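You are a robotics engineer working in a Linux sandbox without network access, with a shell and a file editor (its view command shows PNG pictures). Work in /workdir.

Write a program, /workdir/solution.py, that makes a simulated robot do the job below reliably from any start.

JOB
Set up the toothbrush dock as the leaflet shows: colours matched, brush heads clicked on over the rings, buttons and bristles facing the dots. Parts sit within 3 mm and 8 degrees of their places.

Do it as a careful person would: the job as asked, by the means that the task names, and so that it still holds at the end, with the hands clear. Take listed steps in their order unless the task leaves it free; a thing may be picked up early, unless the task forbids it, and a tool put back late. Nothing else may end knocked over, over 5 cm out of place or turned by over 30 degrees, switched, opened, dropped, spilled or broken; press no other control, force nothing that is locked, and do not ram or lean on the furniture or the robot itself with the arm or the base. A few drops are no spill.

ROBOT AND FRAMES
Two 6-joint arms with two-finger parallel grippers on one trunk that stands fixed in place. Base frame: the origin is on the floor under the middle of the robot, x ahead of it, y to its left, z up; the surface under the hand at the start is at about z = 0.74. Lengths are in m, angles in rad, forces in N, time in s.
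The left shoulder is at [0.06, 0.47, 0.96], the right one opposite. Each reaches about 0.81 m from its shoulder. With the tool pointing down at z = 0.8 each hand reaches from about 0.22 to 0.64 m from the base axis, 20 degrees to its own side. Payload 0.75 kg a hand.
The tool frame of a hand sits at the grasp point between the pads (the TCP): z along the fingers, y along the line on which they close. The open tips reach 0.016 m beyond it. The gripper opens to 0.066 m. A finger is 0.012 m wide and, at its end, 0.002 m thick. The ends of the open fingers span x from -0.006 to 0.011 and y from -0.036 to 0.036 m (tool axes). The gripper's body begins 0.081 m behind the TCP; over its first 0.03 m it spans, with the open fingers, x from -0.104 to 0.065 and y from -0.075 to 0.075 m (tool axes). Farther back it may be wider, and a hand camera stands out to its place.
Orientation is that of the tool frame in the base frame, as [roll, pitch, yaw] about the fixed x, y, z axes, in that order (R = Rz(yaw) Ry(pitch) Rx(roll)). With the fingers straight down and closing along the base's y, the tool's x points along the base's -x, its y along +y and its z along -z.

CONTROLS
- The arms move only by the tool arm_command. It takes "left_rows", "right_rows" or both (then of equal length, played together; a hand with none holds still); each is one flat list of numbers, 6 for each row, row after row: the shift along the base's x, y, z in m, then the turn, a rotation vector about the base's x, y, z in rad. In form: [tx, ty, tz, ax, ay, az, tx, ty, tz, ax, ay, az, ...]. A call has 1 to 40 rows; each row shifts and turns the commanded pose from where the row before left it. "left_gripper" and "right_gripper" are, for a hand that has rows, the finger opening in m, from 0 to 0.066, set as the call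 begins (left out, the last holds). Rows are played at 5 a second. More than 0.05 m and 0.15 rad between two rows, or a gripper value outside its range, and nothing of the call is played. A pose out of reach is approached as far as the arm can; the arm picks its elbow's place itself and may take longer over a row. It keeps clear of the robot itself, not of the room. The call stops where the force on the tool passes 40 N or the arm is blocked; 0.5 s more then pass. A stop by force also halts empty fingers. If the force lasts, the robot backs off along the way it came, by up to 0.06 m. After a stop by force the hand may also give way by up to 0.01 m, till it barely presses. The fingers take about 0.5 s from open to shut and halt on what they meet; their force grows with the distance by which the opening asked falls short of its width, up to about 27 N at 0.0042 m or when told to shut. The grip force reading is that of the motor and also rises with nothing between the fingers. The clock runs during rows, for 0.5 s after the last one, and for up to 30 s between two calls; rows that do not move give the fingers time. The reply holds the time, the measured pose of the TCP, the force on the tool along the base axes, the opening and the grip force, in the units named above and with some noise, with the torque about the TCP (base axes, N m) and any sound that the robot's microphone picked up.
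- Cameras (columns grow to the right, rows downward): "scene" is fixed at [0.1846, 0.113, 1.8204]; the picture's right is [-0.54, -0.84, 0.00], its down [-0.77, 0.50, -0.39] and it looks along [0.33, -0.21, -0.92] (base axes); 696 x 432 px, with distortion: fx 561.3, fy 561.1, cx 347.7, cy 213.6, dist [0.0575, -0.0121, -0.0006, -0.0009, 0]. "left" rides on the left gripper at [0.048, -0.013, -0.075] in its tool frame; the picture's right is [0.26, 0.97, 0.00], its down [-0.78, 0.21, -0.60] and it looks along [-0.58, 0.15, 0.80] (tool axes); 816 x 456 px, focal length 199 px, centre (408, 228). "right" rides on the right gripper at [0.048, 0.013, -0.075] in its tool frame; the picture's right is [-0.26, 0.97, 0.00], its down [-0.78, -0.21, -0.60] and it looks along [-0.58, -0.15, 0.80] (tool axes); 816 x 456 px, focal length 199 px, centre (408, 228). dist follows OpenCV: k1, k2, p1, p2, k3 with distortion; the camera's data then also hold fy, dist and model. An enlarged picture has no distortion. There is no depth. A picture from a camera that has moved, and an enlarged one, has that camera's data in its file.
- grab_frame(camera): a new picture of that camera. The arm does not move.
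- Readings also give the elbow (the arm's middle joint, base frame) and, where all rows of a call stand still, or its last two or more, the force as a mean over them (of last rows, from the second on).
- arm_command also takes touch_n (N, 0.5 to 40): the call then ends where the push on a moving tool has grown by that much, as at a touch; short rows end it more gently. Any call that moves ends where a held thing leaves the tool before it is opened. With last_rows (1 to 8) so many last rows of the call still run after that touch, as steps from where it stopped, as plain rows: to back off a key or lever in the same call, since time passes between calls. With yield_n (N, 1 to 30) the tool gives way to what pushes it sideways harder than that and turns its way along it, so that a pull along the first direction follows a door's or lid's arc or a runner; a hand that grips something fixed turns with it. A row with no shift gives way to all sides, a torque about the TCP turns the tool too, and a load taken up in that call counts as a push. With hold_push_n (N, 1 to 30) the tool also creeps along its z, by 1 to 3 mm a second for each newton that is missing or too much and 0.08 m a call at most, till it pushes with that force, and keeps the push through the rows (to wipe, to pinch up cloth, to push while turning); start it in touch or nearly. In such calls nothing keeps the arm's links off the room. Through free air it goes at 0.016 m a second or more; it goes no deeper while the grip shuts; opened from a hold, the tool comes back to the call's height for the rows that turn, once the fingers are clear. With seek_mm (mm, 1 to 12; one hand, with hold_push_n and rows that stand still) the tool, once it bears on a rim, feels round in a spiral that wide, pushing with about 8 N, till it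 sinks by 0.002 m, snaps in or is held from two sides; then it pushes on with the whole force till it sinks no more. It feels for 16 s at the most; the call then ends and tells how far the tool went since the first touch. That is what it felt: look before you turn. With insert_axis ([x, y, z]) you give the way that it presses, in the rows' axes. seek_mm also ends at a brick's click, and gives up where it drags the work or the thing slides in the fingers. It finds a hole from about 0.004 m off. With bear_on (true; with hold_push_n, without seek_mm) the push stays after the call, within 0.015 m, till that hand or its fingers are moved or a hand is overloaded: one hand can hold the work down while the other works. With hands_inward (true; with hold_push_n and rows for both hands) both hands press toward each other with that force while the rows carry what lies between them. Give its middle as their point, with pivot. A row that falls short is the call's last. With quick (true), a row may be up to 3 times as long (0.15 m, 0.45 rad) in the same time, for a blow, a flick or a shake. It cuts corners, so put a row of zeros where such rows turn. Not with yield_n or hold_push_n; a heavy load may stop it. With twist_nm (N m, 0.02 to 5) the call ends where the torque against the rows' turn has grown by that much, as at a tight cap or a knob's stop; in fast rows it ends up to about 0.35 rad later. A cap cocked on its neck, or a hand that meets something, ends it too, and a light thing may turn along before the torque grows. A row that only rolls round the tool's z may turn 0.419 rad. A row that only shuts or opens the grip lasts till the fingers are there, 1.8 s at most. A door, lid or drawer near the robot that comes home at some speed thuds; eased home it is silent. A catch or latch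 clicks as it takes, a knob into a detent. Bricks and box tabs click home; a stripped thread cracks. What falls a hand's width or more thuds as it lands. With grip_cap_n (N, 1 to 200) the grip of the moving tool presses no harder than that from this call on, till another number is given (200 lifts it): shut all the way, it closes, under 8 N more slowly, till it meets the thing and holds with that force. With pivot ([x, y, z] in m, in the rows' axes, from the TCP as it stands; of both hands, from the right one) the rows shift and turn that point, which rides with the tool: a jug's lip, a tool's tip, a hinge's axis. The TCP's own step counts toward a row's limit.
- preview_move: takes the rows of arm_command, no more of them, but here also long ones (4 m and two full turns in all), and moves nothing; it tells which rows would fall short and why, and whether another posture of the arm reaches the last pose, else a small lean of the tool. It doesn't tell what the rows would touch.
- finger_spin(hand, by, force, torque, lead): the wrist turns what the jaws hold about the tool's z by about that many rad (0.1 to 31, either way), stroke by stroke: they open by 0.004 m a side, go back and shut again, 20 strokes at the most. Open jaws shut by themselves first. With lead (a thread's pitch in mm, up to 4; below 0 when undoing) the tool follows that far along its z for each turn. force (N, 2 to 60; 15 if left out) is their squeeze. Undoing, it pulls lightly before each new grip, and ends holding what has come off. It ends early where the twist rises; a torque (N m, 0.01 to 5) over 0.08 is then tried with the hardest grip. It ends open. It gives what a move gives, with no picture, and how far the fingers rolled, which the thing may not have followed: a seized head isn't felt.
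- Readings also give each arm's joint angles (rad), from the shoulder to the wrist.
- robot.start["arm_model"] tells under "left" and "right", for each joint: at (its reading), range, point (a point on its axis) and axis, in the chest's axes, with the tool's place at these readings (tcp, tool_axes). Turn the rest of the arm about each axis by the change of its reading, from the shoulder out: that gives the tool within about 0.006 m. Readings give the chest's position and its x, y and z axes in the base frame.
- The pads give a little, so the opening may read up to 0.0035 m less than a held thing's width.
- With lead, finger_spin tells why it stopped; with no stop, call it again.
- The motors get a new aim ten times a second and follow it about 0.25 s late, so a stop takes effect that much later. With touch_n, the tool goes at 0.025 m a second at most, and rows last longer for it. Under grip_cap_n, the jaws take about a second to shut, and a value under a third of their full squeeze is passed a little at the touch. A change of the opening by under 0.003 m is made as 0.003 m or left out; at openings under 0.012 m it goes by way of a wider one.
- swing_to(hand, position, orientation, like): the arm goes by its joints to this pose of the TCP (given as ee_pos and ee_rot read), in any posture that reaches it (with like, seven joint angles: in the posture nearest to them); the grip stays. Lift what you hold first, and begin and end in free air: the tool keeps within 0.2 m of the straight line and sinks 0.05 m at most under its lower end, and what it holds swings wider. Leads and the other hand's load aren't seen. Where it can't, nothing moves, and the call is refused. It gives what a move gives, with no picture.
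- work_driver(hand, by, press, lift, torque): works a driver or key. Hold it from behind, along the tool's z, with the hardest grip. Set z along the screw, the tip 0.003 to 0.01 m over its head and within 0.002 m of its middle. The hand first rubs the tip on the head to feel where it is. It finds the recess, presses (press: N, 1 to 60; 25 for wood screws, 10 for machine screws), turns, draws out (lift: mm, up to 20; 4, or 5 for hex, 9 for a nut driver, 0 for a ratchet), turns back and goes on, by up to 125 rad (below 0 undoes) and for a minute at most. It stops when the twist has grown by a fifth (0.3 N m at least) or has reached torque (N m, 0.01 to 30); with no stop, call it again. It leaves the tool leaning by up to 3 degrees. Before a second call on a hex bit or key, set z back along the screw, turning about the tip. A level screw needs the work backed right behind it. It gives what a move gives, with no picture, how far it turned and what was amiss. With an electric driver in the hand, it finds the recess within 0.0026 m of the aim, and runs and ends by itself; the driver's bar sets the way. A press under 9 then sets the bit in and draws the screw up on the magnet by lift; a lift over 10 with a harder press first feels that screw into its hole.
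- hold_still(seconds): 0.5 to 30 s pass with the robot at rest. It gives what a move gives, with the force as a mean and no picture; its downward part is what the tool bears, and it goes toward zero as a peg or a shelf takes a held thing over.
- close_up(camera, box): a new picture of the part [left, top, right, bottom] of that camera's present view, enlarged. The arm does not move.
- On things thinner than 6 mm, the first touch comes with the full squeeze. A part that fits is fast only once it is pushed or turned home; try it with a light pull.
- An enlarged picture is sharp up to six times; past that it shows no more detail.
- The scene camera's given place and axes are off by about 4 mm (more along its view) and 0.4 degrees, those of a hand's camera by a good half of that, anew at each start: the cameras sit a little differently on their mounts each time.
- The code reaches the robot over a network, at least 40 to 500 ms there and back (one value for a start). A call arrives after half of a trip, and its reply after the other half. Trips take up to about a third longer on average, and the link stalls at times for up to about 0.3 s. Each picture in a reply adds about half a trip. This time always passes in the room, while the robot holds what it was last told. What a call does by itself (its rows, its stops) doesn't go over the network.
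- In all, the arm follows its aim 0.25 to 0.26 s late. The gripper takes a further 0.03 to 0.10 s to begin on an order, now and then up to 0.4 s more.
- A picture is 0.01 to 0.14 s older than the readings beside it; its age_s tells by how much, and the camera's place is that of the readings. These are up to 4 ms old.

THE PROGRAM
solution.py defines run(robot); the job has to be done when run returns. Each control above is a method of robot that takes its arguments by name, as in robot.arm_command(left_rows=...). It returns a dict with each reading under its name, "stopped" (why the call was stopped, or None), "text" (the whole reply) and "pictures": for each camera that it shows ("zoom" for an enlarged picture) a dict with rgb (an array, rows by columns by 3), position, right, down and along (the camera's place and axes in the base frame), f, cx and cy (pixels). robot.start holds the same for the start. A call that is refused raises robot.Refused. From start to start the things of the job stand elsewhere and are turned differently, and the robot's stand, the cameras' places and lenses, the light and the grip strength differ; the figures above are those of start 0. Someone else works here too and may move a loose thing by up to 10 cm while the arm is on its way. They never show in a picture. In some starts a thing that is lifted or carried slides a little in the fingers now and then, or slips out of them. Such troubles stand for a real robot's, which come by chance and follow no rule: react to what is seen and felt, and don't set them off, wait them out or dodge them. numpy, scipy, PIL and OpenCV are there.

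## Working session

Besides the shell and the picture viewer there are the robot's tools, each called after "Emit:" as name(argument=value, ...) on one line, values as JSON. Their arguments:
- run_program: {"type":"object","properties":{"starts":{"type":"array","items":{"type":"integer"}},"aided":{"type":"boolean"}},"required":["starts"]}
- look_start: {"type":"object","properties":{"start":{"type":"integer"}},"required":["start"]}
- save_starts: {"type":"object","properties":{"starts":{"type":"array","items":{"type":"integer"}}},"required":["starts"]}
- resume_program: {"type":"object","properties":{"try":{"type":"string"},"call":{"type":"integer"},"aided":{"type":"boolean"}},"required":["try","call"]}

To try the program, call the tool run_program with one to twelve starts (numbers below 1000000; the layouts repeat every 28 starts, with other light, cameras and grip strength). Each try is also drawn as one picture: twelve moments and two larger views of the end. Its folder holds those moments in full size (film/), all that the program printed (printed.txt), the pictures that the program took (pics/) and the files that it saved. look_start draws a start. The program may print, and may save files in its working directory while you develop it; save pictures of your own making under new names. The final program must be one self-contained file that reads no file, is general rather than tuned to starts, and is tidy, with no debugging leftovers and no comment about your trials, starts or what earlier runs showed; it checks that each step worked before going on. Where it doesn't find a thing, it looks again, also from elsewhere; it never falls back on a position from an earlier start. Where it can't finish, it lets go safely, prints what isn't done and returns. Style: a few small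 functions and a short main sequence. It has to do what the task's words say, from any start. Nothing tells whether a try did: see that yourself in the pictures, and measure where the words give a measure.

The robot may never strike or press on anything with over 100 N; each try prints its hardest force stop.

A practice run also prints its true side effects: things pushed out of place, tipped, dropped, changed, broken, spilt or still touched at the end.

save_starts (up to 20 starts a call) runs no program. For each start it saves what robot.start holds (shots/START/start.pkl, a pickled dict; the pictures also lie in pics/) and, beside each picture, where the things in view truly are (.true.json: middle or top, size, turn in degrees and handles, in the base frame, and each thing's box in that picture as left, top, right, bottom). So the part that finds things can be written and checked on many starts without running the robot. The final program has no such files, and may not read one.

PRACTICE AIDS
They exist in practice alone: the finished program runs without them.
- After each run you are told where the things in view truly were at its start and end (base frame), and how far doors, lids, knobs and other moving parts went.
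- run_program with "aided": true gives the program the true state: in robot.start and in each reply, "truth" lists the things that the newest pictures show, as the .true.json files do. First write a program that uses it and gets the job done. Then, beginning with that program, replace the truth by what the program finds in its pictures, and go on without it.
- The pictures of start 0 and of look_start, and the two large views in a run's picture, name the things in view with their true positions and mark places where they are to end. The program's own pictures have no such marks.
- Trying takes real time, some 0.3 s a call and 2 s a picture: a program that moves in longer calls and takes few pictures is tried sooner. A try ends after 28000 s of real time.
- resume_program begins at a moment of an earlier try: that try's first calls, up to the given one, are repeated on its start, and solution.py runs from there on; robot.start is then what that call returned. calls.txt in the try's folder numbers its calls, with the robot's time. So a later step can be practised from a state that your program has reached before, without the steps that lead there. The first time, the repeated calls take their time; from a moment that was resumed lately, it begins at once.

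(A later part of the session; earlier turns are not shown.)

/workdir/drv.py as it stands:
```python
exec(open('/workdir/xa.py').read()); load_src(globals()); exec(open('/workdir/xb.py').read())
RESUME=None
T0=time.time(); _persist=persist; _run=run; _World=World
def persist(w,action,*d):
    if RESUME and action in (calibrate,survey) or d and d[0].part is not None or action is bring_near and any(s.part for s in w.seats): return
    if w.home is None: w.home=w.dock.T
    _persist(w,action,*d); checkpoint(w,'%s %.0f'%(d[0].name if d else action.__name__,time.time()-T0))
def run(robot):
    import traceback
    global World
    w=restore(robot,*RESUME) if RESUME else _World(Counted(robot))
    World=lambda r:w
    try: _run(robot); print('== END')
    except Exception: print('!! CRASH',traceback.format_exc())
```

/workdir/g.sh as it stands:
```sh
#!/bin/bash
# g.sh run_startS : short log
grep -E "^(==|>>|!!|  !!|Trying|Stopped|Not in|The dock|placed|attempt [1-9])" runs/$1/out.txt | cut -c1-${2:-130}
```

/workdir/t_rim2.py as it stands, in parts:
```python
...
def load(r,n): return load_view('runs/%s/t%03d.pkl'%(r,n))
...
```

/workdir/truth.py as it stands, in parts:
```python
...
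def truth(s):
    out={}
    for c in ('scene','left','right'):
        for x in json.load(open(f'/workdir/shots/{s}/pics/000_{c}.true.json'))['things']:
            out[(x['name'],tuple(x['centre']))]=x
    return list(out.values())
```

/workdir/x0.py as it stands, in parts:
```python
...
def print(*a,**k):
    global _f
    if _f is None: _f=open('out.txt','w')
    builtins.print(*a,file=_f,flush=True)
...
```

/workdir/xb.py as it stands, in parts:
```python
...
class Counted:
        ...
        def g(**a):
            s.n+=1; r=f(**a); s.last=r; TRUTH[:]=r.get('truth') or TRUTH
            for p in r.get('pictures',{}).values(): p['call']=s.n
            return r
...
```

```bash
cd /workdir && cat xa.py xb.py off.py; cat src/c_parts.py
```

```text
import sys; sys.path.insert(0,'/workdir')
from dev import *
from x0 import print,tool_R
import pickle,time
# experiment helpers
exec(open('/workdir/fake.py').read())
np.set_printoptions(precision=1,suppress=True,linewidth=170)
N=[0]; NOTES=[]; TRUTH=[]
class Counted:
    def __init__(s,robot,n=0): s._r,s.n=robot,n; s.start=robot.start; s.Refused=robot.Refused; s.truth={}; s.pics=0
    def __getattr__(s,k):
        f=getattr(s._r,k)
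        def g(**a):
            s.n+=1; r=f(**a); s.last=r; TRUTH[:]=r.get('truth') or TRUTH
            for p in r.get('pictures',{}).values(): p['call']=s.n
            return r
        return g
_vi=View.__init__
def vi(self,picture,*a,**k):
    _vi(self,picture,*a,**k); self.picture=picture; self.white=a[1] if len(a)>1 else (1,1,1)
View.__init__=vi
def keep(view,thing,T,tag):
    N[0]+=1; im=draw(view,[(thing.shape,T)]); cv2.putText(im,tag,(5,448),0,.6,(0,255,255),2); cv2.imwrite('t%03d.jpg'%N[0],im,[1,80])
    pic=dict(view.picture); pic['rgb']=cv2.imencode('.jpg',pic['rgb'],[1,97])[1]
    pickle.dump((pic,view.T,view.white,[(getattr(s,'tag','x'),B) for s,B in view.blockers],thing.name,T,thing.T),open('t%03d.pkl'%N[0],'wb'))
    mid=apply(T,thing.shape.middle); tr=min([t for t in TRUTH if thing.kind in t['name']],key=lambda t:norm(t['centre']-mid),default=None)
    print('  t%03d c%d'%(N[0],pic.get('call',0)),tag,'' if tr is None else 'TRUE %s dyaw %.1f tilt %s'%((tr['centre']-mid)*1e3,wrap(tr['yaw']*DEG-yaw_of(T))/DEG,tr.get('tilt')))
def note(view,thing,T,seen,due,whole,good,lead):
    keep(view,thing,T,'%s %s %d/%d/%d col %.2f z%.1f at %s yaw %.0f tilt %.0f lead %.0f'%(thing.name,['no','maybe','OK'][good],seen,due,whole,colour_score(view,thing.shape,T),view.f[0]/199.3,T[:3,3]*1e3,yaw_of(T)/DEG,tilt_of(T)/DEG,lead))
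_track=track
def track(view,thing,*a,**k):
    T,share=_track(view,thing,*a,**k)
    keep(view,thing,T,'%s %.2f %s z%.1f'%(thing.name,share,gap(thing.T,T)*1e3,view.f[0]/199.3))
    return T,share
_ti=Thing.__init__
def ti(self,name,shape,*a):
    _ti(self,name,shape,*a); shape.tag=name
Thing.__init__=ti
_hs=handle_shape
def handle_shape(c,ringed=False):
    s=_hs(c,ringed); s.tag=c+' handle'+'+'*ringed; return s
_fs=finger_shape
def finger_shape(o):
    s=_fs(o); s.tag=o; return s
def load_view(f):
    pic,T,white,bl,name,Tf,T0=pickle.load(open(f,'rb')); pic['rgb']=cv2.imdecode(pic['rgb'],1)
    w=load_view.__dict__.setdefault('w',None) or fake_world(0); load_view.w=w
    th={t.name:t for t in [w.dock]+w.trays+w.parts}
    for c in SOCKETS: th[c+' handle+']=Thing(c+' handle+',_hs(c,True))
    if name+'+' in [t for t,B in bl]: name+='+'
    return View(pic,T,white,[(th[t].shape if isinstance(t,str) else finger_shape(t),B) for t,B in bl if not isinstance(t,str) or t in th]),th[name],Tf,T0
def sound(arm): return [l for l in arm.reply['text'].split('\n') if not l.startswith(('left','right','time','chest','head pan'))]
def checkpoint(w,tag=''):
    r=w.robot; objs=[w.dock]+w.trays+w.parts+w.arms; idx=lambda o:None if o is None else objs.index(o)
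    st={'things':[(t.place,idx(t.carrier),getattr(t,'facing',0)) for t in objs[:-2]],'white':[w.white[a] for a in w.arms],'stands':[(t.name,t.place) for t in w.stands],
      'seats':[idx(s.part) for st in w.steps for s in st],'surveying':w.surveying,
      'arms':[{k:(v if k!='load' else idx(v)) for k,v in a.__dict__.items() if k not in('robot',)} for a in w.arms]}
    for a in st['arms']: a['reply']={k:v for k,v in a['reply'].items() if k!='pictures'}; a['lens']={'f':a['lens']['f'],'rgb':np.zeros(a['lens']['rgb'].shape,bool)[:,:,:0]}
    pickle.dump(st,open('ck%03d.pkl'%r.n,'wb')); print('== checkpoint',r.n,tag)
def restore(robot,run,n):
    import glob as G
    st=pickle.load(open(G.glob(f'/workdir/runs/{run}*/ck{n:03d}.pkl')[0],'rb')); w=fake_world(27); w.robot=Counted(robot,n) if robot else None
    objs=[w.dock]+w.trays+w.parts+w.arms; ob=lambda i:None if i is None else objs[i]
    for t,(T,c,f) in zip(objs,st['things']): t.place,t.carrier,t.facing=T,ob(c),f
    for s,i in zip([s for x in w.steps for s in x],st['seats']): s.part=ob(i)
    w.white=dict(zip(w.arms,st['white'])); w.surveying=st['surveying']; w.stands=[]
    for name,T in st['stands']: t=Thing(name,stand_shape(*STANDS[name.split()[0]])); t.put(T); w.stands.append(t)
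    for x in w.steps[1]:
        if x.part: x.fill(x.part,x.T)
    for a,d in zip(w.arms,st['arms']):
        a.__dict__.update(d); a.robot=w.robot; a.load=ob(d['load'])
    return w
LOG=[]
_send=Arm.send
def send(self,aims,*a,**k):
    try: _send(self,aims,*a,**k)
    finally:
        r=self.reply; LOG.append((self.side,self.joints(aims[-1]),self.read.copy(),np.r_[r[self.side+'_wrist_force'],r[self.side+'_wrist_torque']],self.shoulder,self.offset.copy(),len(aims))); pickle.dump(LOG,open('log.pkl','wb'))
        if sound(self) or r['stopped']: print('  !! c%d'%self.robot.n,self.side,sound(self),r['stopped'])
Arm.send=send
FL=[]
_follow=Arm.follow
def follow(self,path,*a,**k):
    b,s0=self.read.copy(),self.slack.copy()
    _follow(self,path,*a,**k)
    FL.append((self.side,b,np.array(path)-self.offset,s0,self.read.copy(),self.slack.copy(),k.get('touching',False))); pickle.dump(FL,open('fl.pkl','wb'))
Arm.follow=follow
def which_start(robot):
    return int(os.path.basename(os.getcwd()).split('start')[-1]) if 'start' in os.getcwd() else None
DROP=[]
_follow2=Arm.follow
def follow2(self,path,*a,**k):
    if self.load and self.load.kind in DROP and len(path)>9:
        DROP.remove(self.load.kind); _follow2(self,path[:int(len(path)*.5)],*a,**k)
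        print('!! TEST DROP',self.load.name,self.load.T[:3,3]*1e3); self.grip(.066); self.grip(0); raise Retry('the held thing left the tool')
    _follow2(self,path,*a,**k)
Arm.follow=follow2
import sys
exec(open('/workdir/xa.py').read().replace("from x0 import print,tool_R","")); load_src(globals()); exec(open('/workdir/xb.py').read())
track=_track
def note(*a): pass


# ---------------------------------------------------------------- the parts

TINTS = {"teal": (-0.5, 0.27), "pink": (0.27, -0.06), "blue": (-0.17, 0.48), "yellow": (0.12, -0.85),
         "green": (-0.2, -0.18), "orange": (0.36, -0.62), "sky": (-0.45, 0.45)}
TINTS = {name: np.array(value) for name, value in TINTS.items()}
SOCKETS = {"teal": -86, "pink": -42, "blue": 2, "yellow": 46}
STANDS = {"handle": (18, 16, 11, 12), "head": (1, 1, 1, 14)}
DOCK_FLOOR, TRAY_FLOOR = 22 * MM, 5 * MM
ANY_TURN = range(0, 360, 15)
BRISTLES_ASIDE = 4 * np.cos(np.radians(ANY_TURN)) ** 8
COLLAR_GRIPS = [(12, 14, 6.5, ANY_TURN, BRISTLES_ASIDE), (12, 14, 3.5, ANY_TURN, 3 + BRISTLES_ASIDE)]
NECK_GRIPS = [(40, 9, 6.5, ANY_TURN, 0)]


def dock_shape():
    s = Shape()
    s.rim("light", (19.1, 148, 44, 20.4), end=1, step=4)
    s.rim("light", (4.3, 148, 44, 20.4), end=-1, step=4)
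    s.body(None, [(4, 148, 44, 20.4), (19, 148, 44, 20.4), (21.5, 145, 41, 18)])
    for colour, x in SOCKETS.items():
        s.rim(colour, (22, 6), (x, -26), step=1.2)
        s.mark(colour, circle(2, 22, 3, (x, -26)), circle(14, 22, 4, (x, -26)))
        s.rim("dark", (40.8, 13.5, 11.5, 8.1), (x, 6))
        s.rim("light", (41.4, 17.1, 15.1, 11.6), (x, 6))
        s.body(None, [(22, 17.1, 15.1, 11.6), (41, 17.1, 15.1, 11.6)], (x, 6))
    for at, top, inner, outer in (((-126, 6), 35.7, 10.4, 13.8), ((110, 0), 29.5, 25.5, 28.9)):
        s.rim("dark", (top - 0.7, inner), at)
        s.rim("light", (top, outer), at)
        s.body(None, [(22, outer), (top - 0.5, outer)], at)
    return s


def handle_shape(colour, ringed=False):
    s, face = Shape(), pose(turn=(np.pi / 2, 0, 0))
    s.body(colour, [(0, 12.83, 10.87, 7.9), (118, 12.88, 10.93, 8)])
    s.body(colour, [(119.5, 9.88), (125, 8.76)], step=1)
    s.body("any", [(134.5, 1.85), (148, 1.85)], step=0.7)
    s.rim(colour, (1.3, 12.83, 10.87, 7.9), end=-1)
    s.rim("any", (118, 12.88, 10.93, 8))
    s.rim("any", (11.3, 5.6, 25.25, 5.59), (0, 78.2), frame=face)
    s.rim("dark", (12, 4), (0, 94.4), frame=face, step=1.2)
    if ringed:
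        s.body(colour, [(125.4, 8.75), (132.5, 8.75)], step=0.8)
        s.rim("any", (132.5, 8.75), step=0.9)
        s.rim("any", (132.3, 5.3), step=0.9)
    else:
        s.body("any", [(125, 5), (132.3, 5)], step=0.7)
        s.rim("any", (125, 8.76), step=1.3)
        s.rim("any", (125, 5), end=-1, step=1)
        s.rim("any", (132.3, 5), step=1)
    s.mark(colour, circle(7, 20, 2) + circle(7, 45, 3) + circle(7, 112, 3) + [(0, 0, 8), (0, 0, 120)],
           circle(26, 60, 4) + [(0, 0, -20), (0, 0, 150)])
    return s


def ring_shape(colour):
    s = Shape()
    s.body(colour, [(0.4, 8.75), (7.5, 8.75)], step=0.8)
    s.rim(colour, (0.4, 8.75), end=-1, step=0.8)
    s.rim(colour, (7.5, 8.75), end=1, step=0.8)
    s.rim("any", (7.3, 5.3), step=1)
    s.mark(colour, circle(7, 5), circle(18, 4))
    return s


def head_shape():
    s, tufts, at = Shape(), (4, 4.66, 1), (0, -6.8)
    s.body("any", [(0, 6.92), (16, 6.98), (26, 6.32), (36, 3.73), (58, 3.03)], step=1)
    s.rim("any", (0, 6.92), end=-1, step=0.7)
    s.body("any", [(59, 5.4, 2.4, 2), (78.5, 4.87, 2.5, 1.5), (80, 4, 1.3, 1.2)], step=1)
    s.rim("any", (80, 4, 1.3, 1.2), end=1, step=0.8)
    s.body("sky", [(60.2, *tufts), (78.1, *tufts)], at, step=1)
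    s.rim("sky", (60.2, *tufts), at, end=-1, step=0.7)
    s.rim("sky", (78.1, *tufts), at, end=1, step=0.7)
    s.mark("sky", [(0, -6, z) for z in (62, 69, 75)], circle(18, 69, 4) + [(0, -6, 45)])
    return s


def timer_shape():
    s = Shape()
    for low, high in ((0.5, 10), (69.8, 79.5)):
        s.body("orange", [(low, 10), (high, 10)], step=1)
        s.rim("orange", (low, 10), end=-1, step=1)
        s.rim("orange", (high, 10), end=1, step=1)
    s.body(None, [(10, 8.5), (69.8, 8.5)])
    s.mark("orange", circle(5, 5, 3) + circle(5, 75, 3) + [(0, 0, 17), (0, 0, 23)],
           circle(22, 5, 3) + circle(22, 75, 3) + [(0, 0, 57), (0, 0, 63)])
    return s


def beaker_shape():
    s = Shape()
    s.body("green", [(0, 25), (82, 25)])
    s.rim("green", (0, 25), end=-1)
    s.rim("green", (82, 25), end=1)
    s.rim("any", (82, 22.2), end=1)
    s.mark("green", circle(19, 6) + circle(19, 76), circle(40, 6) + circle(40, 76))
    return s


def tray_shape():
    s = Shape()
    s.rim("dark", (10.8, 104.8, 129.8, 12), end=1, step=5)
    s.rim("dark", (0, 105, 130, 12), end=-1, step=5)
    s.rim("dark", (9.8, 101, 126, 8), step=7)
    s.rim("light", (5, 101, 126, 8), step=7)
    for at, a, b in (((103, 0), 2, 130), ((-103, 0), 2, 130), ((0, 128), 105, 2), ((0, -128), 105, 2)):
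        s.body(None, [(0, a, b, 1), (10.5, a, b, 1)], at)
    border = np.array([(x, y, 0) for x in (-1, -0.4, 0.4, 1) for y in (-1, -0.4, 0.4, 1) if max(abs(x), abs(y)) == 1])
    s.mark("shade", border * [95, 120, 0], border * [117, 142, 0])
    return s


def stand_shape(a, b, r, height):
    s = Shape()
    s.body(None, [(0, a, b, r), (height, a, b, r)])
    return s


def brushes_shape():
    """The room that the four finished brushes take up on the dock."""
    s = Shape()
    for x in SOCKETS.values():
        s.body(None, [(22, 13), (146, 13)], (x, 6))
        s.body(None, [(146, 9), (235, 9)], (x, 6))
    return s


def finger_shape(opening):
    """Both fingers in the tool's frame."""
    s = Shape()
    for side in (-1, 1):
        def place(points):
            return [(x, side * (opening / MM / 2 + out), z) for x, out, z in points]
        s.line("dark", *place([(-1.9, 0, 15.5), (-20.9, 5, -40)]), (-1, 0, 0), step=1.5)
        s.line("dark", *place([(-1.9, 0, 15.5), (8.1, 0, 15.5)]), (0, 0, 1), step=0.7)
        s.line("dark", *place([(8.1, 1, 15.5), (17.3, 21, -30)]), (1, side, 0), step=1.5)
        s.hull(place([(x, out, 15.5) for x in (-1.9, 8.1) for out in (0, 1.5)]
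                     + [(-25, 6.5, -54), (-25, 25, -54), (-20, 23, -36), (19, 5, -38), (19, 23, -36)]))
        s.hull(place([(x, out, z) for x, z in ((19, -38), (26, -46), (26, -56), (18, -82), (-18, -82), (-25, -54))
                      for out in (6, 26)]))
    return s


FINGER_BALLS = np.array([(x, out, z, r) for xs, out, z, r in (
    ((-1, 3, 7), 1, 14.5, 1), ((-2.5, 3, 7.5), 2.3, 8, 2.2), ((-4.5, 2, 7.5), 4.5, 0, 3.5), ((-6, 1, 8), 7.5, -10, 5),
    ((-8, 8.5), 10.5, -22, 7), ((-11, 10), 14, -36, 9), ((-14, 1, 16), 16, -51, 10), ((-7, 7), 17, -66, 11))
    for x in xs]) * MM
BODY_BALLS = np.array([(x, y, -87, 17) for x in (-10, 10) for y in range(-63, 64, 21)]
                      + [(0, 0, -118, 36), (0, 0, -155, 40), (0, 0, -200, 45), (-50, 0, -115, 30), (-80, 0, -110, 35),
                         (48, 13, -87, 20), (48, -13, -87, 20)]) * MM


def hand_balls(opening):
    """Spheres (x, y, z, radius) that fill the gripper."""
    finger = FINGER_BALLS + [0, opening / 2, 0, 0]
    return np.r_[finger, finger * [1, -1, 1, 1], BODY_BALLS]


def standing(turns, span=2 * np.pi):
    return [upright(0 * UP, span * k / turns) for k in range(turns)]


def lying(radius, rolls=(0,), turns=36):
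    return [T @ pose(UP * radius * MM, (np.pi / 2, 0, 0)) @ pose(turn=UP * roll * DEG) for T in standing(turns) for roll in rolls]


class Thing:
    """Something on the table, with the stances in which it may rest.

    Its pose T is None while unknown, and follows what carries it."""

    def __init__(self, name, shape, stances=(), keyed=False):
        self.name, self.shape, self.stances, self.keyed = name, shape, stances, keyed
        self.kind, self.carrier, self.place = name.split()[-1], None, None

    @property
    def T(self):
        if self.carrier is None:
            return self.place
        return None if self.carrier.T is None else self.carrier.T @ self.place

    def put(self, T, carrier=None):
        self.carrier, self.place = carrier, T if carrier is None else inv(carrier.T) @ T


class Part(Thing):
    """A thing to be seated. grips lists for the fingers: height, width and depth (mm), turns about its axis (degrees), cost."""

    def __init__(self, name, shape, stances, grips, squeeze=200, keyed=False):
        super().__init__(name, shape, stances, keyed)
        self.grips, self.squeeze, self.failed, self.clicked = grips, squeeze, [], False


class Seat:
    """A place on a base for one of some parts, reached by an insertion of this depth that gets tight at entry."""

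    def __init__(self, name, base, at, depth, parts, entry=None):
        self.name, self.base, self.at, self.depth, self.parts = name, base, pose(np.array(at) * MM), depth * MM, parts
        self.entry, self.part = (entry or depth) * MM, None

    @property
    def T(self):
        return self.at if self.base is None else self.base.T @ self.at

    def fill(self, part, T):
        """From now on the part moves with the base; a ring becomes part of its handle's shape."""
        self.part = part
        part.put(T, self.base)
        if part.kind == "ring":
            self.base.shape = handle_shape(part.name.split()[0], ringed=True)
            part.put(None)


def leaflet_steps(dock):
    """The seats, grouped by the leaflet's steps."""
    once = standing(1)
    handle_grips = [(z, width, 9.5, turns, cost) for width, turns in ((26, (90, 270)), (22, (0, 180)))
                    for z, cost in ((106, 2.5), (90, 0.5), (76, 0), (58, 0.5))]
    handles = {c: Part(c + " handle", handle_shape(c), once + lying(11), handle_grips, keyed=True) for c in SOCKETS}
    rings = {c: Part(c + " ring", ring_shape(c), once + lying(8.75, turns=4), [(4, 17.5, 3.5, ANY_TURN, 0)]) for c in SOCKETS}
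    heads = [Part("head", head_shape(), standing(8) + lying(7, (90, 270)), COLLAR_GRIPS, keyed=True) for _ in SOCKETS]
    beaker = Part("beaker", beaker_shape(), once + lying(25), [(z, 50, 9.5, ANY_TURN, 0) for z in (68, 50)], squeeze=10)
    timer = Part("timer", timer_shape(), once + lying(10), [(74, 20, 7.5, ANY_TURN, 0)])
    return [[Seat(c + " handle", dock, (x, 6, 22), 20, [handles[c]]) for c, x in SOCKETS.items()],
            [Seat(c + " ring", handles[c], (0, 0, 125), 24, [rings[c]], entry=8.5) for c in SOCKETS],
            [Seat(c + " brush head", handles[c], (0, 0, 133), 16, heads) for c in SOCKETS],
            [Seat("beaker", dock, (110, 0, 22), 8, [beaker]), Seat("timer", dock, (-126, 6, 22), 14, [timer])]]
```

```bash
cd /workdir && cat mont.py; ls runs/038_start73/pics | grep png | awk -F_ '$1>735 && $1<790' | tr '\n' ' '; echo; python3 - <<'E'
import json,glob,numpy as np
np.set_printoptions(precision=3,suppress=True)
for f in sorted(glob.glob('runs/038_start73/pics/*.json')):
    n=int(f.split('/')[-1].split('_')[0])
    if 715<n<800:
        d=json.load(open(f)); print(f.split('/')[-1],np.array(d['position']),np.array(d['along']),round(d.get('f',0)))
E
```

```text
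import sys,cv2,numpy as np
def mont(files,out,cols=3,scale=1.0,labels=None):
    ims=[cv2.imread(f) if isinstance(f,str) else f for f in files]
    ims=[cv2.resize(i,None,fx=scale,fy=scale,interpolation=cv2.INTER_AREA if scale<1 else cv2.INTER_CUBIC) for i in ims]
    h=max(i.shape[0] for i in ims);w=max(i.shape[1] for i in ims)
    rows=(len(ims)+cols-1)//cols
    M=np.zeros((rows*h,cols*w,3),np.uint8)
    for k,i in enumerate(ims):
        r,c=divmod(k,cols);M[r*h:r*h+i.shape[0],c*w:c*w+i.shape[1]]=i
        l=labels[k] if labels else (files[k][-28:] if isinstance(files[k],str) else str(k))
        cv2.putText(M,l,(c*w+4,r*h+14),0,0.45,(0,255,255),1)
    cv2.imwrite(out,M)
if __name__=='__main__':
    mont(sys.argv[4:],sys.argv[1],int(sys.argv[2]),float(sys.argv[3]))
737_zoom.png 739_zoom.png 741_zoom.png 743_zoom.png 748_zoom.png 750_zoom.png 753_zoom.png 760_zoom.png 764_zoom.png 767_zoom.png 769_zoom.png 771_zoom.png 773_zoom.png 778_zoom.png 784_zoom.png 788_zoom.png 
718_zoom.json [ 0.333 -0.134  0.984] [ 0.534  0.568 -0.627] 278
719_zoom.json [ 0.333 -0.134  0.984] [ 0.534  0.568 -0.627] 549
720_zoom.json [ 0.333 -0.135  0.984] [ 0.534  0.568 -0.627] 683
732_zoom.json [ 0.327 -0.143  1.024] [ 0.526  0.56  -0.64 ] 694
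733_zoom.json [ 0.327 -0.143  1.024] [ 0.527  0.56  -0.639] 572
734_zoom.json [ 0.327 -0.143  1.024] [ 0.527  0.56  -0.639] 1063
737_zoom.json [0.456 0.172 0.965] [-0.398  0.81  -0.432] 849
739_zoom.json [0.452 0.204 0.907] [-0.41   0.809 -0.42 ] 654
741_zoom.json [0.448 0.215 0.887] [-0.41   0.808 -0.423] 649
743_zoom.json [0.444 0.227 0.87 ] [-0.41   0.807 -0.425] 572
748_zoom.json [0.444 0.226 0.898] [-0.415  0.8   -0.432] 463
750_zoom.json [0.346 0.077 0.891] [ 0.746 -0.526 -0.408] 461
753_zoom.json [0.345 0.078 0.877] [ 0.746 -0.526 -0.409] 461
760_zoom.json [0.345 0.076 0.865] [ 0.755 -0.529 -0.387] 461
764_zoom.json [0.328 0.092 0.903] [ 0.746 -0.543 -0.386] 636
767_zoom.json [ 0.257 -0.003  0.933] [ 0.965  0.071 -0.252] 767
769_zoom.json [0.3   0.004 0.882] [ 0.964  0.081 -0.252] 575
771_zoom.json [0.317 0.011 0.864] [ 0.966  0.075 -0.246] 554
773_zoom.json [0.329 0.014 0.851] [ 0.968  0.075 -0.241] 486
778_zoom.json [0.325 0.014 0.879] [ 0.969  0.085 -0.234] 390
784_zoom.json [ 0.554 -0.185  0.944] [-0.025  0.978 -0.209] 389
788_zoom.json [ 0.551 -0.176  0.947] [-0.001  0.981 -0.196] 392
792_zoom.json [ 0.477 -0.247  0.889] [-0.399 -0.811 -0.429] 462
795_zoom.json [ 0.475 -0.253  0.9  ] [-0.404 -0.783 -0.474] 491
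798_zoom.json [ 0.475 -0.252  0.888] [-0.402 -0.779 -0.482] 491
```

```bash
cd /workdir && ls shots | tr '\n' ' '; cat truth.py | head -30; cat fake.py
```

```text
0 1 10 11 12 13 14 15 16 17 18 19 2 20 21 22 23 24 25 26 27 3 4 5 6 7 8 9 import json,pickle
def truth(s):
    out={}
    for c in ('scene','left','right'):
        for x in json.load(open(f'/workdir/shots/{s}/pics/000_{c}.true.json'))['things']:
            out[(x['name'],tuple(x['centre']))]=x
    return list(out.values())
from truth import truth
class R0: pass
def set_truth(w,things):
    heads=sorted([t for t in things if t['name']=='brush head'],key=lambda t:-t['centre'][1])
    def P(t,h):
        if t['tilt']>45: return pose(t['centre'],about(2,t['yaw']*DEG)@about(1,np.pi/2))@pose((0,0,-h/2))
        T=upright([*t['centre'][:2],t['foot_top_z'][0]],t['yaw']*DEG); return T
    for t in things:
        n=t['name']
        if n=='toothbrush dock': w.dock.put(P(t,0))
        for p in w.parts:
            if p.name in (n.replace('toothbrush ','').replace('marker ',''),n.split()[-1]) and p.name!='head': p.put(P(t,max(t['size'])))
    K=lambda k:[p for p in w.parts if p.kind==k]
    for p,t in zip(K('head'),heads): p.put(P(t,0)@pose((0,.002,0)))
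    H=K('handle'); w.trays[0].put(upright([*np.mean([h.T[:2,3] for h in H],0),TABLE],yaw_of(H[0].T))@pose((0,-.04,0)))
    H=K('head'); w.trays[1].put(upright([*np.mean([h.T[:2,3] for h in H],0),TABLE],yaw_of(H[0].T))@pose((0,-.005,0)))
    w.surveying=False
def fake_world(s):
    r=R0(); r.start=pickle.load(open(f'/workdir/shots/{s}/start.pkl','rb')); w=World(r); set_truth(w,truth(s)); return w
```

```bash
cd /workdir && python3 - <<'E'
from truth import truth
for s in range(28):
    T=truth(s); g=lambda n:[t for t in T if n in t['name']]
    d=g('dock'); t=g('timer'); b=g('beaker')
    f=lambda x:('%.2f %.2f y%.0f t%.0f'%(*x[0]['centre'][:2],x[0]['yaw'],x[0]['tilt'])) if x else '-'
    print(s,'dock',f(d),'| timer',f(t),'| beaker',f(b))
E
cp drv.py solution.py
```

```text
0 dock 0.53 -0.07 y63 t0 | timer 0.69 0.37 y67 t0 | beaker 0.60 -0.34 y3 t0
1 dock 0.47 -0.09 y-1 t0 | timer 0.43 0.29 y29 t0 | beaker 0.64 -0.22 y120 t0
2 dock 0.49 -0.04 y-26 t0 | timer 0.36 0.20 y-96 t0 | beaker 0.70 -0.27 y-99 t0
3 dock 0.45 -0.10 y-7 t0 | timer 0.32 0.12 y-66 t0 | beaker 0.55 -0.30 y98 t0
4 dock 0.45 -0.04 y-157 t0 | timer 0.33 0.17 y36 t0 | beaker 0.63 -0.32 y64 t0
5 dock 0.42 -0.04 y177 t0 | timer 0.34 0.15 y172 t0 | beaker 0.64 -0.40 y-2 t0
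6 dock 0.50 -0.08 y-115 t0 | timer 0.36 0.20 y31 t0 | beaker 0.68 -0.26 y-168 t0
7 dock 0.47 -0.02 y36 t0 | timer 0.36 0.10 y157 t90 | beaker 0.64 -0.34 y-91 t0
8 dock 0.49 0.06 y3 t0 | timer 0.43 0.26 y30 t0 | beaker 0.57 -0.41 y-47 t0
9 dock 0.46 -0.05 y15 t0 | timer 0.45 0.13 y12 t0 | beaker 0.58 -0.33 y163 t0
10 dock 0.53 -0.06 y-105 t0 | timer 0.45 0.38 y-9 t0 | beaker 0.64 -0.34 y12 t0
11 dock 0.39 -0.06 y53 t0 | timer 0.40 0.24 y-33 t0 | beaker 0.55 -0.34 y-163 t0
12 dock 0.55 -0.10 y49 t0 | timer 0.34 0.17 y-155 t0 | beaker 0.59 -0.39 y-67 t0
13 dock 0.45 -0.03 y-58 t0 | timer 0.46 0.28 y-162 t0 | beaker 0.66 -0.23 y-168 t0
14 dock 0.44 -0.07 y24 t0 | timer 0.46 0.17 y-179 t0 | beaker 0.64 -0.35 y130 t0
15 dock 0.53 -0.08 y34 t0 | timer 0.48 0.13 y-81 t0 | beaker 0.69 -0.30 y73 t0
16 dock 0.55 -0.10 y-56 t0 | timer 0.36 0.18 y-28 t0 | beaker 0.60 -0.35 y9 t0
17 dock 0.45 -0.06 y-175 t0 | timer 0.41 0.30 y10 t0 | beaker 0.63 -0.35 y-100 t0
18 dock 0.54 0.03 y-2 t0 | timer 0.46 0.13 y-179 t0 | beaker 0.69 -0.33 y27 t0
19 dock 0.54 -0.06 y-75 t0 | timer 0.40 0.24 y25 t0 | beaker 0.62 -0.36 y1 t0
20 dock 0.56 -0.12 y125 t0 | timer 0.40 0.08 y-119 t0 | beaker 0.69 -0.42 y8 t0
21 dock 0.47 0.15 y109 t0 | timer 0.48 0.60 y-92 t0 | beaker 0.55 -0.17 y-90 t0
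22 dock 0.46 -0.01 y-5 t0 | timer 0.46 0.12 y-78 t0 | beaker 0.56 -0.18 y170 t0
23 dock 0.44 -0.12 y-80 t0 | timer 0.53 0.08 y16 t0 | beaker 0.74 -0.39 y176 t0
24 dock 0.42 -0.09 y68 t0 | timer 0.46 0.28 y76 t0 | beaker 0.61 -0.41 y-90 t0
25 dock 0.45 0.03 y-1 t0 | timer 0.43 0.14 y-31 t0 | beaker 0.59 -0.20 y159 t0
26 dock 0.50 0.05 y-6 t0 | timer 0.48 0.26 y154 t0 | beaker 0.64 -0.40 y-1 t0
27 dock 0.42 -0.04 y-137 t0 | timer 0.43 0.25 y30 t0 | beaker 0.63 -0.19 y41 t0
```

Emit:
run_program(starts=[73,61], aided=true)

```text
start 73: the program ran to its end; ended at 1414 s after 878 calls; force stops 3, the hardest at 127 N; side effects: none; picture: runs/039_start73/film.png
truly, at the start (base frame, m): toothbrush dock middle [0.454, -0.063, 0.761], turned -175.0 degrees; teal toothbrush handle middle [0.455, 0.254, 0.82], turned -105.0 degrees; teal marker ring middle [0.522, -0.424, 0.749], turned -84.0 degrees; pink toothbrush handle middle [0.494, 0.129, 0.82], turned -105.0 degrees; pink marker ring middle [0.503, -0.5, 0.744], turned 128.0 degrees; blue toothbrush handle middle [0.426, 0.147, 0.82], turned -105.0 degrees; blue marker ring middle [0.363, -0.318, 0.749], turned 158.0 degrees; yellow toothbrush handle middle [0.523, 0.235, 0.82], turned -105.0 degrees; yellow marker ring middle [0.306, -0.244, 0.744], turned -90.0 degrees; rinse beaker middle [0.631, -0.355, 0.781], turned -100.0 degrees; sand timer middle [0.412, 0.298, 0.785], turned 10.0 degrees; brush head middle [0.468, -0.299, 0.785], turned -90.0 degrees; brush head middle [0.468, -0.343, 0.785], turned -90.0 degrees; brush head middle [0.468, -0.387, 0.785], turned -90.0 degrees; brush head middle [0.468, -0.431, 0.785], turned -90.0 degrees; brush head tray middle [0.465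, -0.365, 0.749], turned -90.0 degrees
truly, at the end (base frame, m): toothbrush dock middle [0.471, -0.093, 0.761], turned -179.0 degrees; teal toothbrush handle middle [0.557, -0.097, 0.837], turned -179.0 degrees; teal marker ring middle [0.557, -0.098, 0.891], turned -106.0 degrees; pink toothbrush handle middle [0.513, -0.098, 0.837], turned -179.0 degrees; pink marker ring middle [0.513, -0.099, 0.891], turned 90.0 degrees; blue toothbrush handle middle [0.486, -0.219, 0.758], turned -177.0 degrees; blue marker ring middle [0.49, -0.273, 0.763], turned -3.0 degrees; yellow toothbrush handle middle [0.425, -0.101, 0.837], turned -179.0 degrees; yellow marker ring middle [0.425, -0.101, 0.891], turned 42.0 degrees; rinse beaker middle [0.631, -0.355, 0.781], turned -100.0 degrees; sand timer middle [0.384, -0.312, 0.755], turned 29.0 degrees; brush head middle [0.425, -0.099, 0.936], turned -173.0 degrees; brush head middle [0.494, -0.319, 0.769], turned 172.0 degrees; brush head middle [0.513, -0.096, 0.935], turned 166.0 degrees; brush head middle [0.557, -0.095, 0.936], turned 170.0 degrees; brush head tray middle [0.464, -0.365, 0.749], turned -90.0 degrees

start 61: the program ran to its end; ended at 982 s after 671 calls; force stops 0; side effects: none; picture: runs/039_start61/film.png
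truly, at the start (base frame, m): toothbrush dock middle [0.424, -0.039, 0.761], turned 177.0 degrees; teal toothbrush handle middle [0.409, 0.28, 0.82], turned -64.0 degrees; pink toothbrush handle middle [0.52, 0.211, 0.82], turned -64.0 degrees; pink marker ring middle [0.395, -0.499, 0.744], turned 50.0 degrees; blue toothbrush handle middle [0.457, 0.181, 0.82], turned -64.0 degrees; blue marker ring middle [0.322, -0.159, 0.744], turned 1.0 degrees; yellow toothbrush handle middle [0.472, 0.31, 0.82], turned -64.0 degrees; yellow marker ring middle [0.614, -0.478, 0.744], turned 14.0 degrees; rinse beaker middle [0.636, -0.402, 0.781], turned -2.0 degrees; sand timer middle [0.345, 0.152, 0.785], turned 172.0 degrees; brush head middle [0.45, -0.293, 0.785], turned -91.0 degrees; brush head middle [0.449, -0.337, 0.785], turned -91.0 degrees; brush head middle [0.449, -0.381, 0.785], turned -91.0 degrees; brush head middle [0.448, -0.425, 0.785], turned -91.0 degrees; brush head tray middle [0.446, -0.359, 0.749], turned -91.0 degrees; handle tray middle [0.429, 0.228, 0.748], turned -64.0 degrees
truly, at the end (base frame, m): toothbrush dock middle [0.424, -0.039, 0.761], turned 177.0 degrees; teal toothbrush handle middle [0.509, -0.049, 0.837], turned 177.0 degrees; teal marker ring middle [0.509, -0.049, 0.891], turned -164.0 degrees; pink toothbrush handle middle [0.465, -0.047, 0.837], turned 178.0 degrees; pink marker ring middle [0.465, -0.047, 0.891], turned -16.0 degrees; blue toothbrush handle middle [0.421, -0.045, 0.837], turned 177.0 degrees; blue marker ring middle [0.422, -0.044, 0.891], turned -130.0 degrees; yellow toothbrush handle middle [0.377, -0.043, 0.837], turned 177.0 degrees; yellow marker ring middle [0.378, -0.042, 0.891], turned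 37.0 degrees; rinse beaker middle [0.314, -0.034, 0.803], turned -36.0 degrees; sand timer middle [0.549, -0.051, 0.802], turned -145.0 degrees; brush head middle [0.378, -0.041, 0.935], turned 177.0 degrees; brush head middle [0.422, -0.043, 0.935], turned 177.0 degrees; brush head middle [0.466, -0.045, 0.935], turned 177.0 degrees; brush head middle [0.509, -0.047, 0.935], turned 177.0 degrees; brush head tray middle [0.448, -0.357, 0.749], turned -90.0 degrees
```

```bash
cd /workdir && ./g.sh 039_start73 200 | tail -50; echo; ./g.sh 039_start61 200 | tail -22;  ./g.sh 039_start73 200 | head -5; ls runs/039_start73/ck*
```

```text
  !! c813 right ['stops so far: 3, the hardest at 127 N'] None
  !! c814 right ['stops so far: 3, the hardest at 127 N'] None
Trying again: the timer has slid in the fingers
  !! c816 right ['stops so far: 3, the hardest at 127 N'] None
  !! c817 right ['stops so far: 3, the hardest at 127 N'] None
  !! c818 right ['stops so far: 3, the hardest at 127 N'] None
Trying again: the timer has slid in the fingers
  !! c820 right ['stops so far: 3, the hardest at 127 N'] None
  !! c821 right ['stops so far: 3, the hardest at 127 N'] None
  !! c822 right ['stops so far: 3, the hardest at 127 N'] None
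Trying again: the timer has slid in the fingers
  !! c824 right ['stops so far: 3, the hardest at 127 N'] None
  !! c825 right ['stops so far: 3, the hardest at 127 N'] None
  !! c826 right ['stops so far: 3, the hardest at 127 N'] None
  !! c830 right ['stops so far: 3, the hardest at 127 N'] None
  !! c831 right ['stops so far: 3, the hardest at 127 N'] None
Trying again: the timer has slid in the fingers
  !! c833 right ['stops so far: 3, the hardest at 127 N'] None
  !! c834 right ['stops so far: 3, the hardest at 127 N'] None
  !! c835 right ['stops so far: 3, the hardest at 127 N'] None
  !! c839 right ['stops so far: 3, the hardest at 127 N'] None
  !! c840 right ['stops so far: 3, the hardest at 127 N'] None
Trying again: the dock is not where it was
  !! c844 right ['stops so far: 3, the hardest at 127 N'] None
  !! c845 right ['stops so far: 3, the hardest at 127 N'] None
  !! c846 right ['stops so far: 3, the hardest at 127 N'] None
  !! c847 right ['stops so far: 3, the hardest at 127 N'] None
  !! c849 right ['stops so far: 3, the hardest at 127 N'] None
  !! c851 right ['stops so far: 3, the hardest at 127 N'] None
  !! c853 right ['stops so far: 3, the hardest at 127 N'] None
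  !! c857 right ['stops so far: 3, the hardest at 127 N'] None
  !! c858 left ['stops so far: 3, the hardest at 127 N'] None
  !! c861 right ['stops so far: 3, the hardest at 127 N'] None
  !! c863 right ['stops so far: 3, the hardest at 127 N'] None
  !! c864 right ['stops so far: 3, the hardest at 127 N'] None
  !! c866 right ['stops so far: 3, the hardest at 127 N'] None
  !! c867 right ['stops so far: 3, the hardest at 127 N'] None
  !! c868 right ['stops so far: 3, the hardest at 127 N'] None
  !! c869 right ['stops so far: 3, the hardest at 127 N'] None
  !! c870 right ['stops so far: 3, the hardest at 127 N'] None
  !! c871 right ['stops so far: 3, the hardest at 127 N'] None
  !! c873 right ['stops so far: 3, the hardest at 127 N'] None
  !! c874 right ['stops so far: 3, the hardest at 127 N'] None
  !! c875 right ['stops so far: 3, the hardest at 127 N'] None
Trying again: the timer is not where it was
Stopped: too many tries
  !! c877 left ['stops so far: 3, the hardest at 127 N'] None
  !! c878 right ['stops so far: 3, the hardest at 127 N'] None
Not in place: beaker, timer
== END

== checkpoint 450 teal brush head 772
>> pink brush head right 2.2 pink brush head [-0.5 -0.9 21.6] lean 15
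attempt 1 head [-0.1 -0.   6.4 23.  -4.4 -5.8]
  !! c500 right ['heard: snap'] None
placed head pink brush head 0.67 [ 0.4  0.6 -0.8  3.7  1.9 69.5]
== checkpoint 506 pink brush head 888
>> blue brush head right 2.2 blue brush head [-0.5 -0.9 21.6] lean 15
  !! c546 right ['heard: snap'] None
placed head blue brush head 0.70 [ -0.6  -0.9  -0.5   2.4   0.7 -34.9]
== checkpoint 552 blue brush head 977
>> yellow brush head right 2.2 yellow brush head [-0.5 -0.9 21.6] lean 15
  !! c597 right ['heard: snap'] None
placed head yellow brush head 0.72 [-0.4 -0.6 -3.5  6.8  3.1 -0.5]
== checkpoint 603 yellow brush head 1078
>> timer right 7.5 timer [-2.7 -2.7 81.8] lean 50
placed timer timer 0.64 [ 0.2  0.7  0.4 40.1 -8.  -0.2]
== checkpoint 640 timer 1148
>> beaker right 0.3 beaker [ 0.   0.  74.9] lean 30
placed beaker beaker 0.78 [ 0.7 -0.3 -1.   9.   6.2  0.9]
== checkpoint 670 beaker 1205
The dock is set up.
== END
== checkpoint 44 calibrate 66
== checkpoint 100 survey 208
>> drag 52.09727515877722 3.727466713248387 right [ 2.  6. 22.] [ -31.9  -17.3    0.     0.     0.  -261.8] lean 15
== checkpoint 120 bring_near 253
>> teal handle left 9.9 spot [ 0.   1.8 96.7] lean 15
runs/039_start73/ck044.pkl
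runs/039_start73/ck100.pkl
runs/039_start73/ck120.pkl
runs/039_start73/ck189.pkl
runs/039_start73/ck255.pkl
runs/039_start73/ck291.pkl
runs/039_start73/ck330.pkl
runs/039_start73/ck366.pkl
runs/039_start73/ck401.pkl
runs/039_start73/ck440.pkl
runs/039_start73/ck475.pkl
runs/039_start73/ck522.pkl
runs/039_start73/ck569.pkl
runs/039_start73/ck616.pkl
runs/039_start73/ck661.pkl
```

```bash
cd /workdir && sed -i "s/if not l.startswith(('left','right','time','chest','head pan'))/if not l.startswith(('left','right','time','chest','head pan','stops so far'))/" xb.py; grep -n "checkpoint 661" runs/039_start73/out.txt; sed -n '/checkpoint 661/,$p' runs/039_start73/out.txt | grep -v "stops so far" | cut -c1-170 | head -70; grep -n "hardest at 127" runs/039_start73/out.txt | head -2 | cut -c1-250;  ./g.sh 039_start73 200 | grep -v "stops so far" | head -50
```

```text
580:== checkpoint 661 yellow brush head 1313
== checkpoint 661 yellow brush head 1313
>> timer left 14.0 spot [ 0.3 -0.9 82.7] lean 30
  t246 c664 timer 0.96 [-1.   1.5 -1.2 11.6  6.2  0.3] z4.3 TRUE [ 1.  -5.4  1.4] dyaw 8.1 tilt 0
  t247 c666 timer 0.88 [-0.  -0.1 -0.1 -0.3  0.1  0.3] z3.3 TRUE [ 1.  -5.4  1.5] dyaw 8.0 tilt 0
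  t248 c668 timer 0.84 [ 0.1 -0.5 -0.3  0.6  1.7  0.1] z3.3 TRUE [ 0.8 -4.8  1.8] dyaw 8.0 tilt 0
  t249 c670 timer 0.70 [-0.3 -0.4  0.8  7.3  3.1 -0.1] z2.9 TRUE [ 1.  -4.2  1. ] dyaw 8.0 tilt 0
pick miss [ 0.1 -1.2  0.3]
width 18.5 20.0
  t250 c673 timer 0.92 [-0.2  0.1  0.7  6.6  9.8  0.3] z2.3 TRUE [ 0.7 -3.8  0.7] dyaw 7.7 tilt 0
  > 13.9 spot
  t251 c675 timer 0.89 [ 0.  -0.2 -0.1 -1.1  2.7  0.3] z2.3 TRUE [ 0.6 -4.   0.1] dyaw 8.1 tilt 2
  h 10.0 [ 1.1 -0.6  9.  -4.2 -6.3  6.1] [1.1, -0.1, 2.6]
  t252 c678 timer 0.88 [-0.1  0.1  0.1 -0.  -1.8  0.2] z2.3 TRUE [ 1.  -3.7 -0.2] dyaw 7.7 tilt 1
  h 8.7 [-0.7  0.8  7.2 -2.2 -5.8  6.2] [1.4, -0.6, 1.9]
  h 5.5 [-1.6  0.1  5.6 -1.5 -3.3 -3.5] [-2.1, 4.0, 0.8]
  h 2.3 [-0.2  0.2  2.3 -1.6 -4.6 -1.2] [-3.0, 5.0, 1.4]
  h -0.9 [ 2.2  0.7  0.1 -1.7 -7.5  6.8] [-3.0, 3.6, 2.3]
  h -4.1 [  4.1  -1.3  -0.1  -8.  -16.7   5.6] [-0.4, 0.4, 7.3]
  h -7.3 [  5.9  -3.8  -0.4 -19.7 -29.3   7.2] [0.3, 1.6, 10.0]
  t253 c685 timer 0.86 [-0.6  0.5  0.1  6.4  7.1  0. ] z2.3 TRUE [ 0.3 -4.2  0.4] dyaw 7.6 tilt 0
attempt 0 timer [  4.6  -3.4  -0.1 -14.7 -22.3   6.5]
  t254 c689 timer 0.92 [  5.6  -3.6  -0.5  -9.4 -10.3   0.2] z3.1 TRUE [-0.2 -3.7  0.7] dyaw 8.0 tilt 0
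placed timer spot 0.92 [  5.6  -3.6  -0.5  -9.4 -10.3   0.2]
>> timer right 5.2 timer [ 3.4 -1.9 81.8] lean 50
  t255 c692 timer 0.59 [-1.6  2.   1.2 15.3 -6.8  0.8] z3.5 TRUE [ 1.7 -5.2 -0.5] dyaw 7.9 tilt 0
  t256 c694 timer 0.68 [ -0.5   0.2   0.7   3.3 -26.5  -0. ] z2.6 TRUE [ 3.2 -5.3 -1.1] dyaw 7.9 tilt 0
  t257 c696 timer 0.67 [  1.1  -0.6  -0.5  -3.  -15.2  -0.5] z2.5 TRUE [ 2.7 -4.8 -0.6] dyaw 8.0 tilt 0
  t258 c698 timer 0.67 [ 1.6 -0.3 -1.8 -4.4 23.8  0. ] z2.2 TRUE [ 0.1 -4.7  1.1] dyaw 8.0 tilt 0
pick miss [3.2 0.6 0.5]
pick miss [1.5 0.6 0.5]
pick miss [-0.  -0.9 -0.8]
width 18.5 20.0
  t259 c703 timer 0.78 [ -0.2  -1.5   0.7 -19.7   1.9  -0.5] z1.9 TRUE [-0.  -4.4  0.9] dyaw 8.0 tilt 1
  > 4.0 timer
Trying again: stopped in row 31 (right hand): the force on the tool passed its limit at 127 N (the readings are from after the stop); the commanded pose is now the measur
  > 4.0 timer
  t260 c708 timer 0.39 [ -1.2   1.6   2.4 -20.9   8.9  -0.2] z1.9 TRUE [ -0.5 -19.4   4.2] dyaw 3.5 tilt 24
  t261 c709 timer 0.65 [   2.8  -25.9    5.1 -206.2  -52.1    0. ] z1.0 TRUE [-2.1  0.8  2.3] dyaw 3.4 tilt 24
Trying again: the timer has slid in the fingers
  > 14.3 timer
  t262 c712 timer 0.48 [  1.7  -3.9  -0.3   0.2 -23.3   0.1] z1.8 TRUE [-1.8  1.1  4. ] dyaw 3.7 tilt 19
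  t263 c713 dock 0.04 [ 1.  -0.3 -0.7 -0.8  2.9 -1.7] z1.8 TRUE [ 42.8 -17.5   9.6] dyaw 4.6 tilt 16
  t264 c714 dock 0.19 [-0.7 -4.4 -5.5 -1.6  6.  -8. ] z1.0 TRUE [ 44.5 -13.4  14.4] dyaw 4.9 tilt 16
  h 20.0 [  4.6   2.5  28.8  17.3 -17.5  -7.4] [7.9, -5.7, 13.1]
  t265 c717 timer 0.52 [ 0.5 -0.7  0.3 -4.6 -7.  -0.2] z1.8 TRUE [-0.7  0.4  4.2] dyaw 3.9 tilt 19
  t266 c718 dock 0.00 [0. 0. 0. 0. 0. 0.] z1.4 TRUE [ 44.9 -11.8   8.9] dyaw 6.5 tilt 16
  t267 c719 dock 0.00 [0. 0. 0. 0. 0. 0.] z1.0 TRUE [ 44.9 -11.8   8.9] dyaw 6.5 tilt 16
  h 18.7 [  4.2   4.4  28.1  43.  -31.5 -15.6] [10.2, -5.0, 19.0]
  h 15.5 [  4.5   4.1  27.2  60.1 -35.  -24.1] [8.3, -5.5, 25.4]
  h 15.5 [  5.3   4.2  26.2  78.7 -42.  -29.7] [7.9, -6.3, 29.8]
  h 15.5 [  5.9   3.1  25.3  91.6 -49.5 -34.3] [8.1, -7.7, 35.3]
Trying again: stopped in row 4 (right hand): the force on the tool passed its limit at 44 N (the readings are from after the stop); the commanded pose is now the measured
  > 22.1 spot
  t268 c728 timer 0.47 [-0.3 -1.4  0.9 -5.1 11.6  0. ] z1.8 TRUE [-5.9  2.   4.9] dyaw 5.5 tilt 21
  h 10.0 [-0.1  0.  10.1 -2.9  3.1  0.7] [-4.9, 0.0, 2.6]
  t269 c731 timer 0.46 [ 0.4 -1.1  0.4  8.7  1.8 -0.1] z1.8 TRUE [-6.   4.   4.7] dyaw 6.0 tilt 22
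  h 8.7 [ 2.4 -1.   8.4  2.1 -7.8 -2.9] [-0.6, 0.2, 2.4]
  h 5.5 [ 0.7 -0.3  4.9  5.8 -1.7  0.4] [2.1, -0.7, 1.5]
  h 2.3 [ 0.5  0.6  2.3  5.3 -2.9  0.8] [1.1, -0.9, 1.4]
  h -0.9 [-0.1  0.4 -0.6  3.7 -6.2 -1.5] [2.0, -0.8, 1.7]
  h -4.1 [-1.3  0.4 -3.2  1.9 -2.4 -3.4] [-1.6, -0.5, 4.6]
  h -7.3 [-1.2  0.5 -3.2  3.  -0.1 -6.8] [-3.9, -0.8, 10.1]
  h -10.5 [ -0.9   1.2  -3.5   4.8   3.  -12.3] [-5.7, -0.6, 13.7]
  t270 c739 timer 0.42 [ 0.1 -0.1  0.1  6.6  0.7 -0. ] z1.8 TRUE [-6.8  3.8  4.4] dyaw 5.7 tilt 22
  t271 c740 timer 0.80 [   1.7   -6.     4.4 -349.8 -110.4    2.9] z1.0 TRUE [-3.1 -4.2  2.7] dyaw 5.5 tilt 22
Trying again: the timer has slid in the fingers
  > 14.6 timer
  t272 c744 timer 0.69 [  1.6  -3.4  -1.3   1.3 -34.2  -0.1] z1.8 TRUE [-3.1 -6.7  3.5] dyaw 2.4 tilt 7
  t273 c745 dock 0.00 [0. 0. 0. 0. 0. 0.] z1.0 TRUE [ 44.9 -16.8   2.9] dyaw 6.5 tilt 5
  t274 c746 dock 0.00 [0. 0. 0. 0. 0. 0.] z1.0 TRUE [ 44.9 -16.8   2.9] dyaw 6.5 tilt 5
614:  !! c704 right ['heard: thud', 'stops so far: 1, the hardest at 127 N', 'stopped in row 31 (right hand): the force on the tool passed its limit at 127 N (the readings are from after the stop); the commanded pose is now the measured one'] stopped
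616:  !! c705 right ['stops so far: 1, the hardest at 127 N'] None
== checkpoint 44 calibrate 66
== checkpoint 100 survey 208
>> drag 52.09727515877722 3.727466713248387 right [ 2.  6. 22.] [ -31.9  -17.3    0.     0.     0.  -261.8] lean 15
== checkpoint 120 bring_near 253
>> teal handle left 9.9 spot [ 0.   1.8 96.7] lean 15
placed teal handle spot 0.88 [-0.3 -1.  -0.3 -1.5  2.2  6.1]
>> teal handle right 0.1 teal handle [-0.  -0.  82.9] lean 30
placed teal handle teal handle 0.81 [ 0.5  1.5 -0.2  6.7 -3.1  4.4]
== checkpoint 189 teal handle 420
>> pink handle left 10.1 spot [ 1.8  0.  96.7] lean 15
placed pink handle spot 0.80 [ 1.1 -0.5 -0.  -3.1  2.6 16.2]
>> pink handle right 0.2 pink handle [-0.   0.  82.9] lean 30
placed pink handle pink handle 0.73 [-1.3  0.7  0.3  2.6  3.1 -3.9]
== checkpoint 255 pink handle 587
>> blue handle right 3.9 blue handle [ 2.3 -0.  82.5] lean 50
placed blue handle blue handle 0.87 [  2.5  -0.6   0.   -6.5 -19.1   0.4]
== checkpoint 291 blue handle 652
>> yellow handle left 1.8 yellow handle [ 1.2 -0.  82.8] lean 40
placed yellow handle yellow handle 0.79 [  1.6   0.5  -0.    2.5 -10.3  27.7]
== checkpoint 330 yellow handle 728
>> teal ring right 2.3 teal ring [ 0.8 -2.9 18.4] lean 30
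placed teal ring teal ring 0.87 [-0.2 -0.4  0.4  6.6 -4.5  0.2]
== checkpoint 366 teal ring 780
>> pink ring right 2.3 pink ring [-0.  -3.  18.4] lean 30
placed pink ring pink ring 1.00 [ 0.9  0.5 -0.7  3.4  1.2  0.6]
== checkpoint 401 pink ring 826
>> blue ring right 2.5 blue ring [-0.2  0.1 18. ] lean 15
placed blue ring blue ring 0.48 [-0.2 -0.5  0.5 -0.4  4.7  0.1]
== checkpoint 440 blue ring 875
>> yellow ring right 2.2 yellow ring [-0.8  2.9 18.4] lean 30
placed yellow ring yellow ring 0.63 [-0.2 -0.3  0.6  6.6  0.4 -0.7]
== checkpoint 475 yellow ring 923
>> teal brush head right 2.4 teal brush head [-0.5 -0.9 21.6] lean 15
  !! c516 right ['heard: snap'] None
placed head teal brush head 0.75 [-0.7 -0.5  0.8  1.  -2.5 -0.3]
== checkpoint 522 teal brush head 1011
>> pink brush head right 2.2 pink brush head [-0.5 -0.9 21.6] lean 15
  !! c563 right ['heard: snap'] None
placed head pink brush head 0.66 [ 1.   0.8 -1.  -1.9 -1.5  0.3]
== checkpoint 569 pink brush head 1104
>> blue brush head right 2.2 blue brush head [-0.5 -0.9 21.6] lean 15
  !! c609 right ['heard: snap'] None
placed head blue brush head 0.59 [-1.4 -1.9 -0.4  2.1 -3.5  0.2]
== checkpoint 616 blue brush head 1216
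>> yellow brush head right 2.2 yellow brush head [-0.5 -0.9 21.6] lean 15
  !! c655 right ['heard: snap'] None
placed head yellow brush head 0.65 [-0.1 -0.2 -0.9 -2.7 -3.7 35.1]
== checkpoint 661 yellow brush head 1313
>> timer left 14.0 spot [ 0.3 -0.9 82.7] lean 30
placed timer spot 0.92 [  5.6  -3.6  -0.5  -9.4 -10.3   0.2]
```

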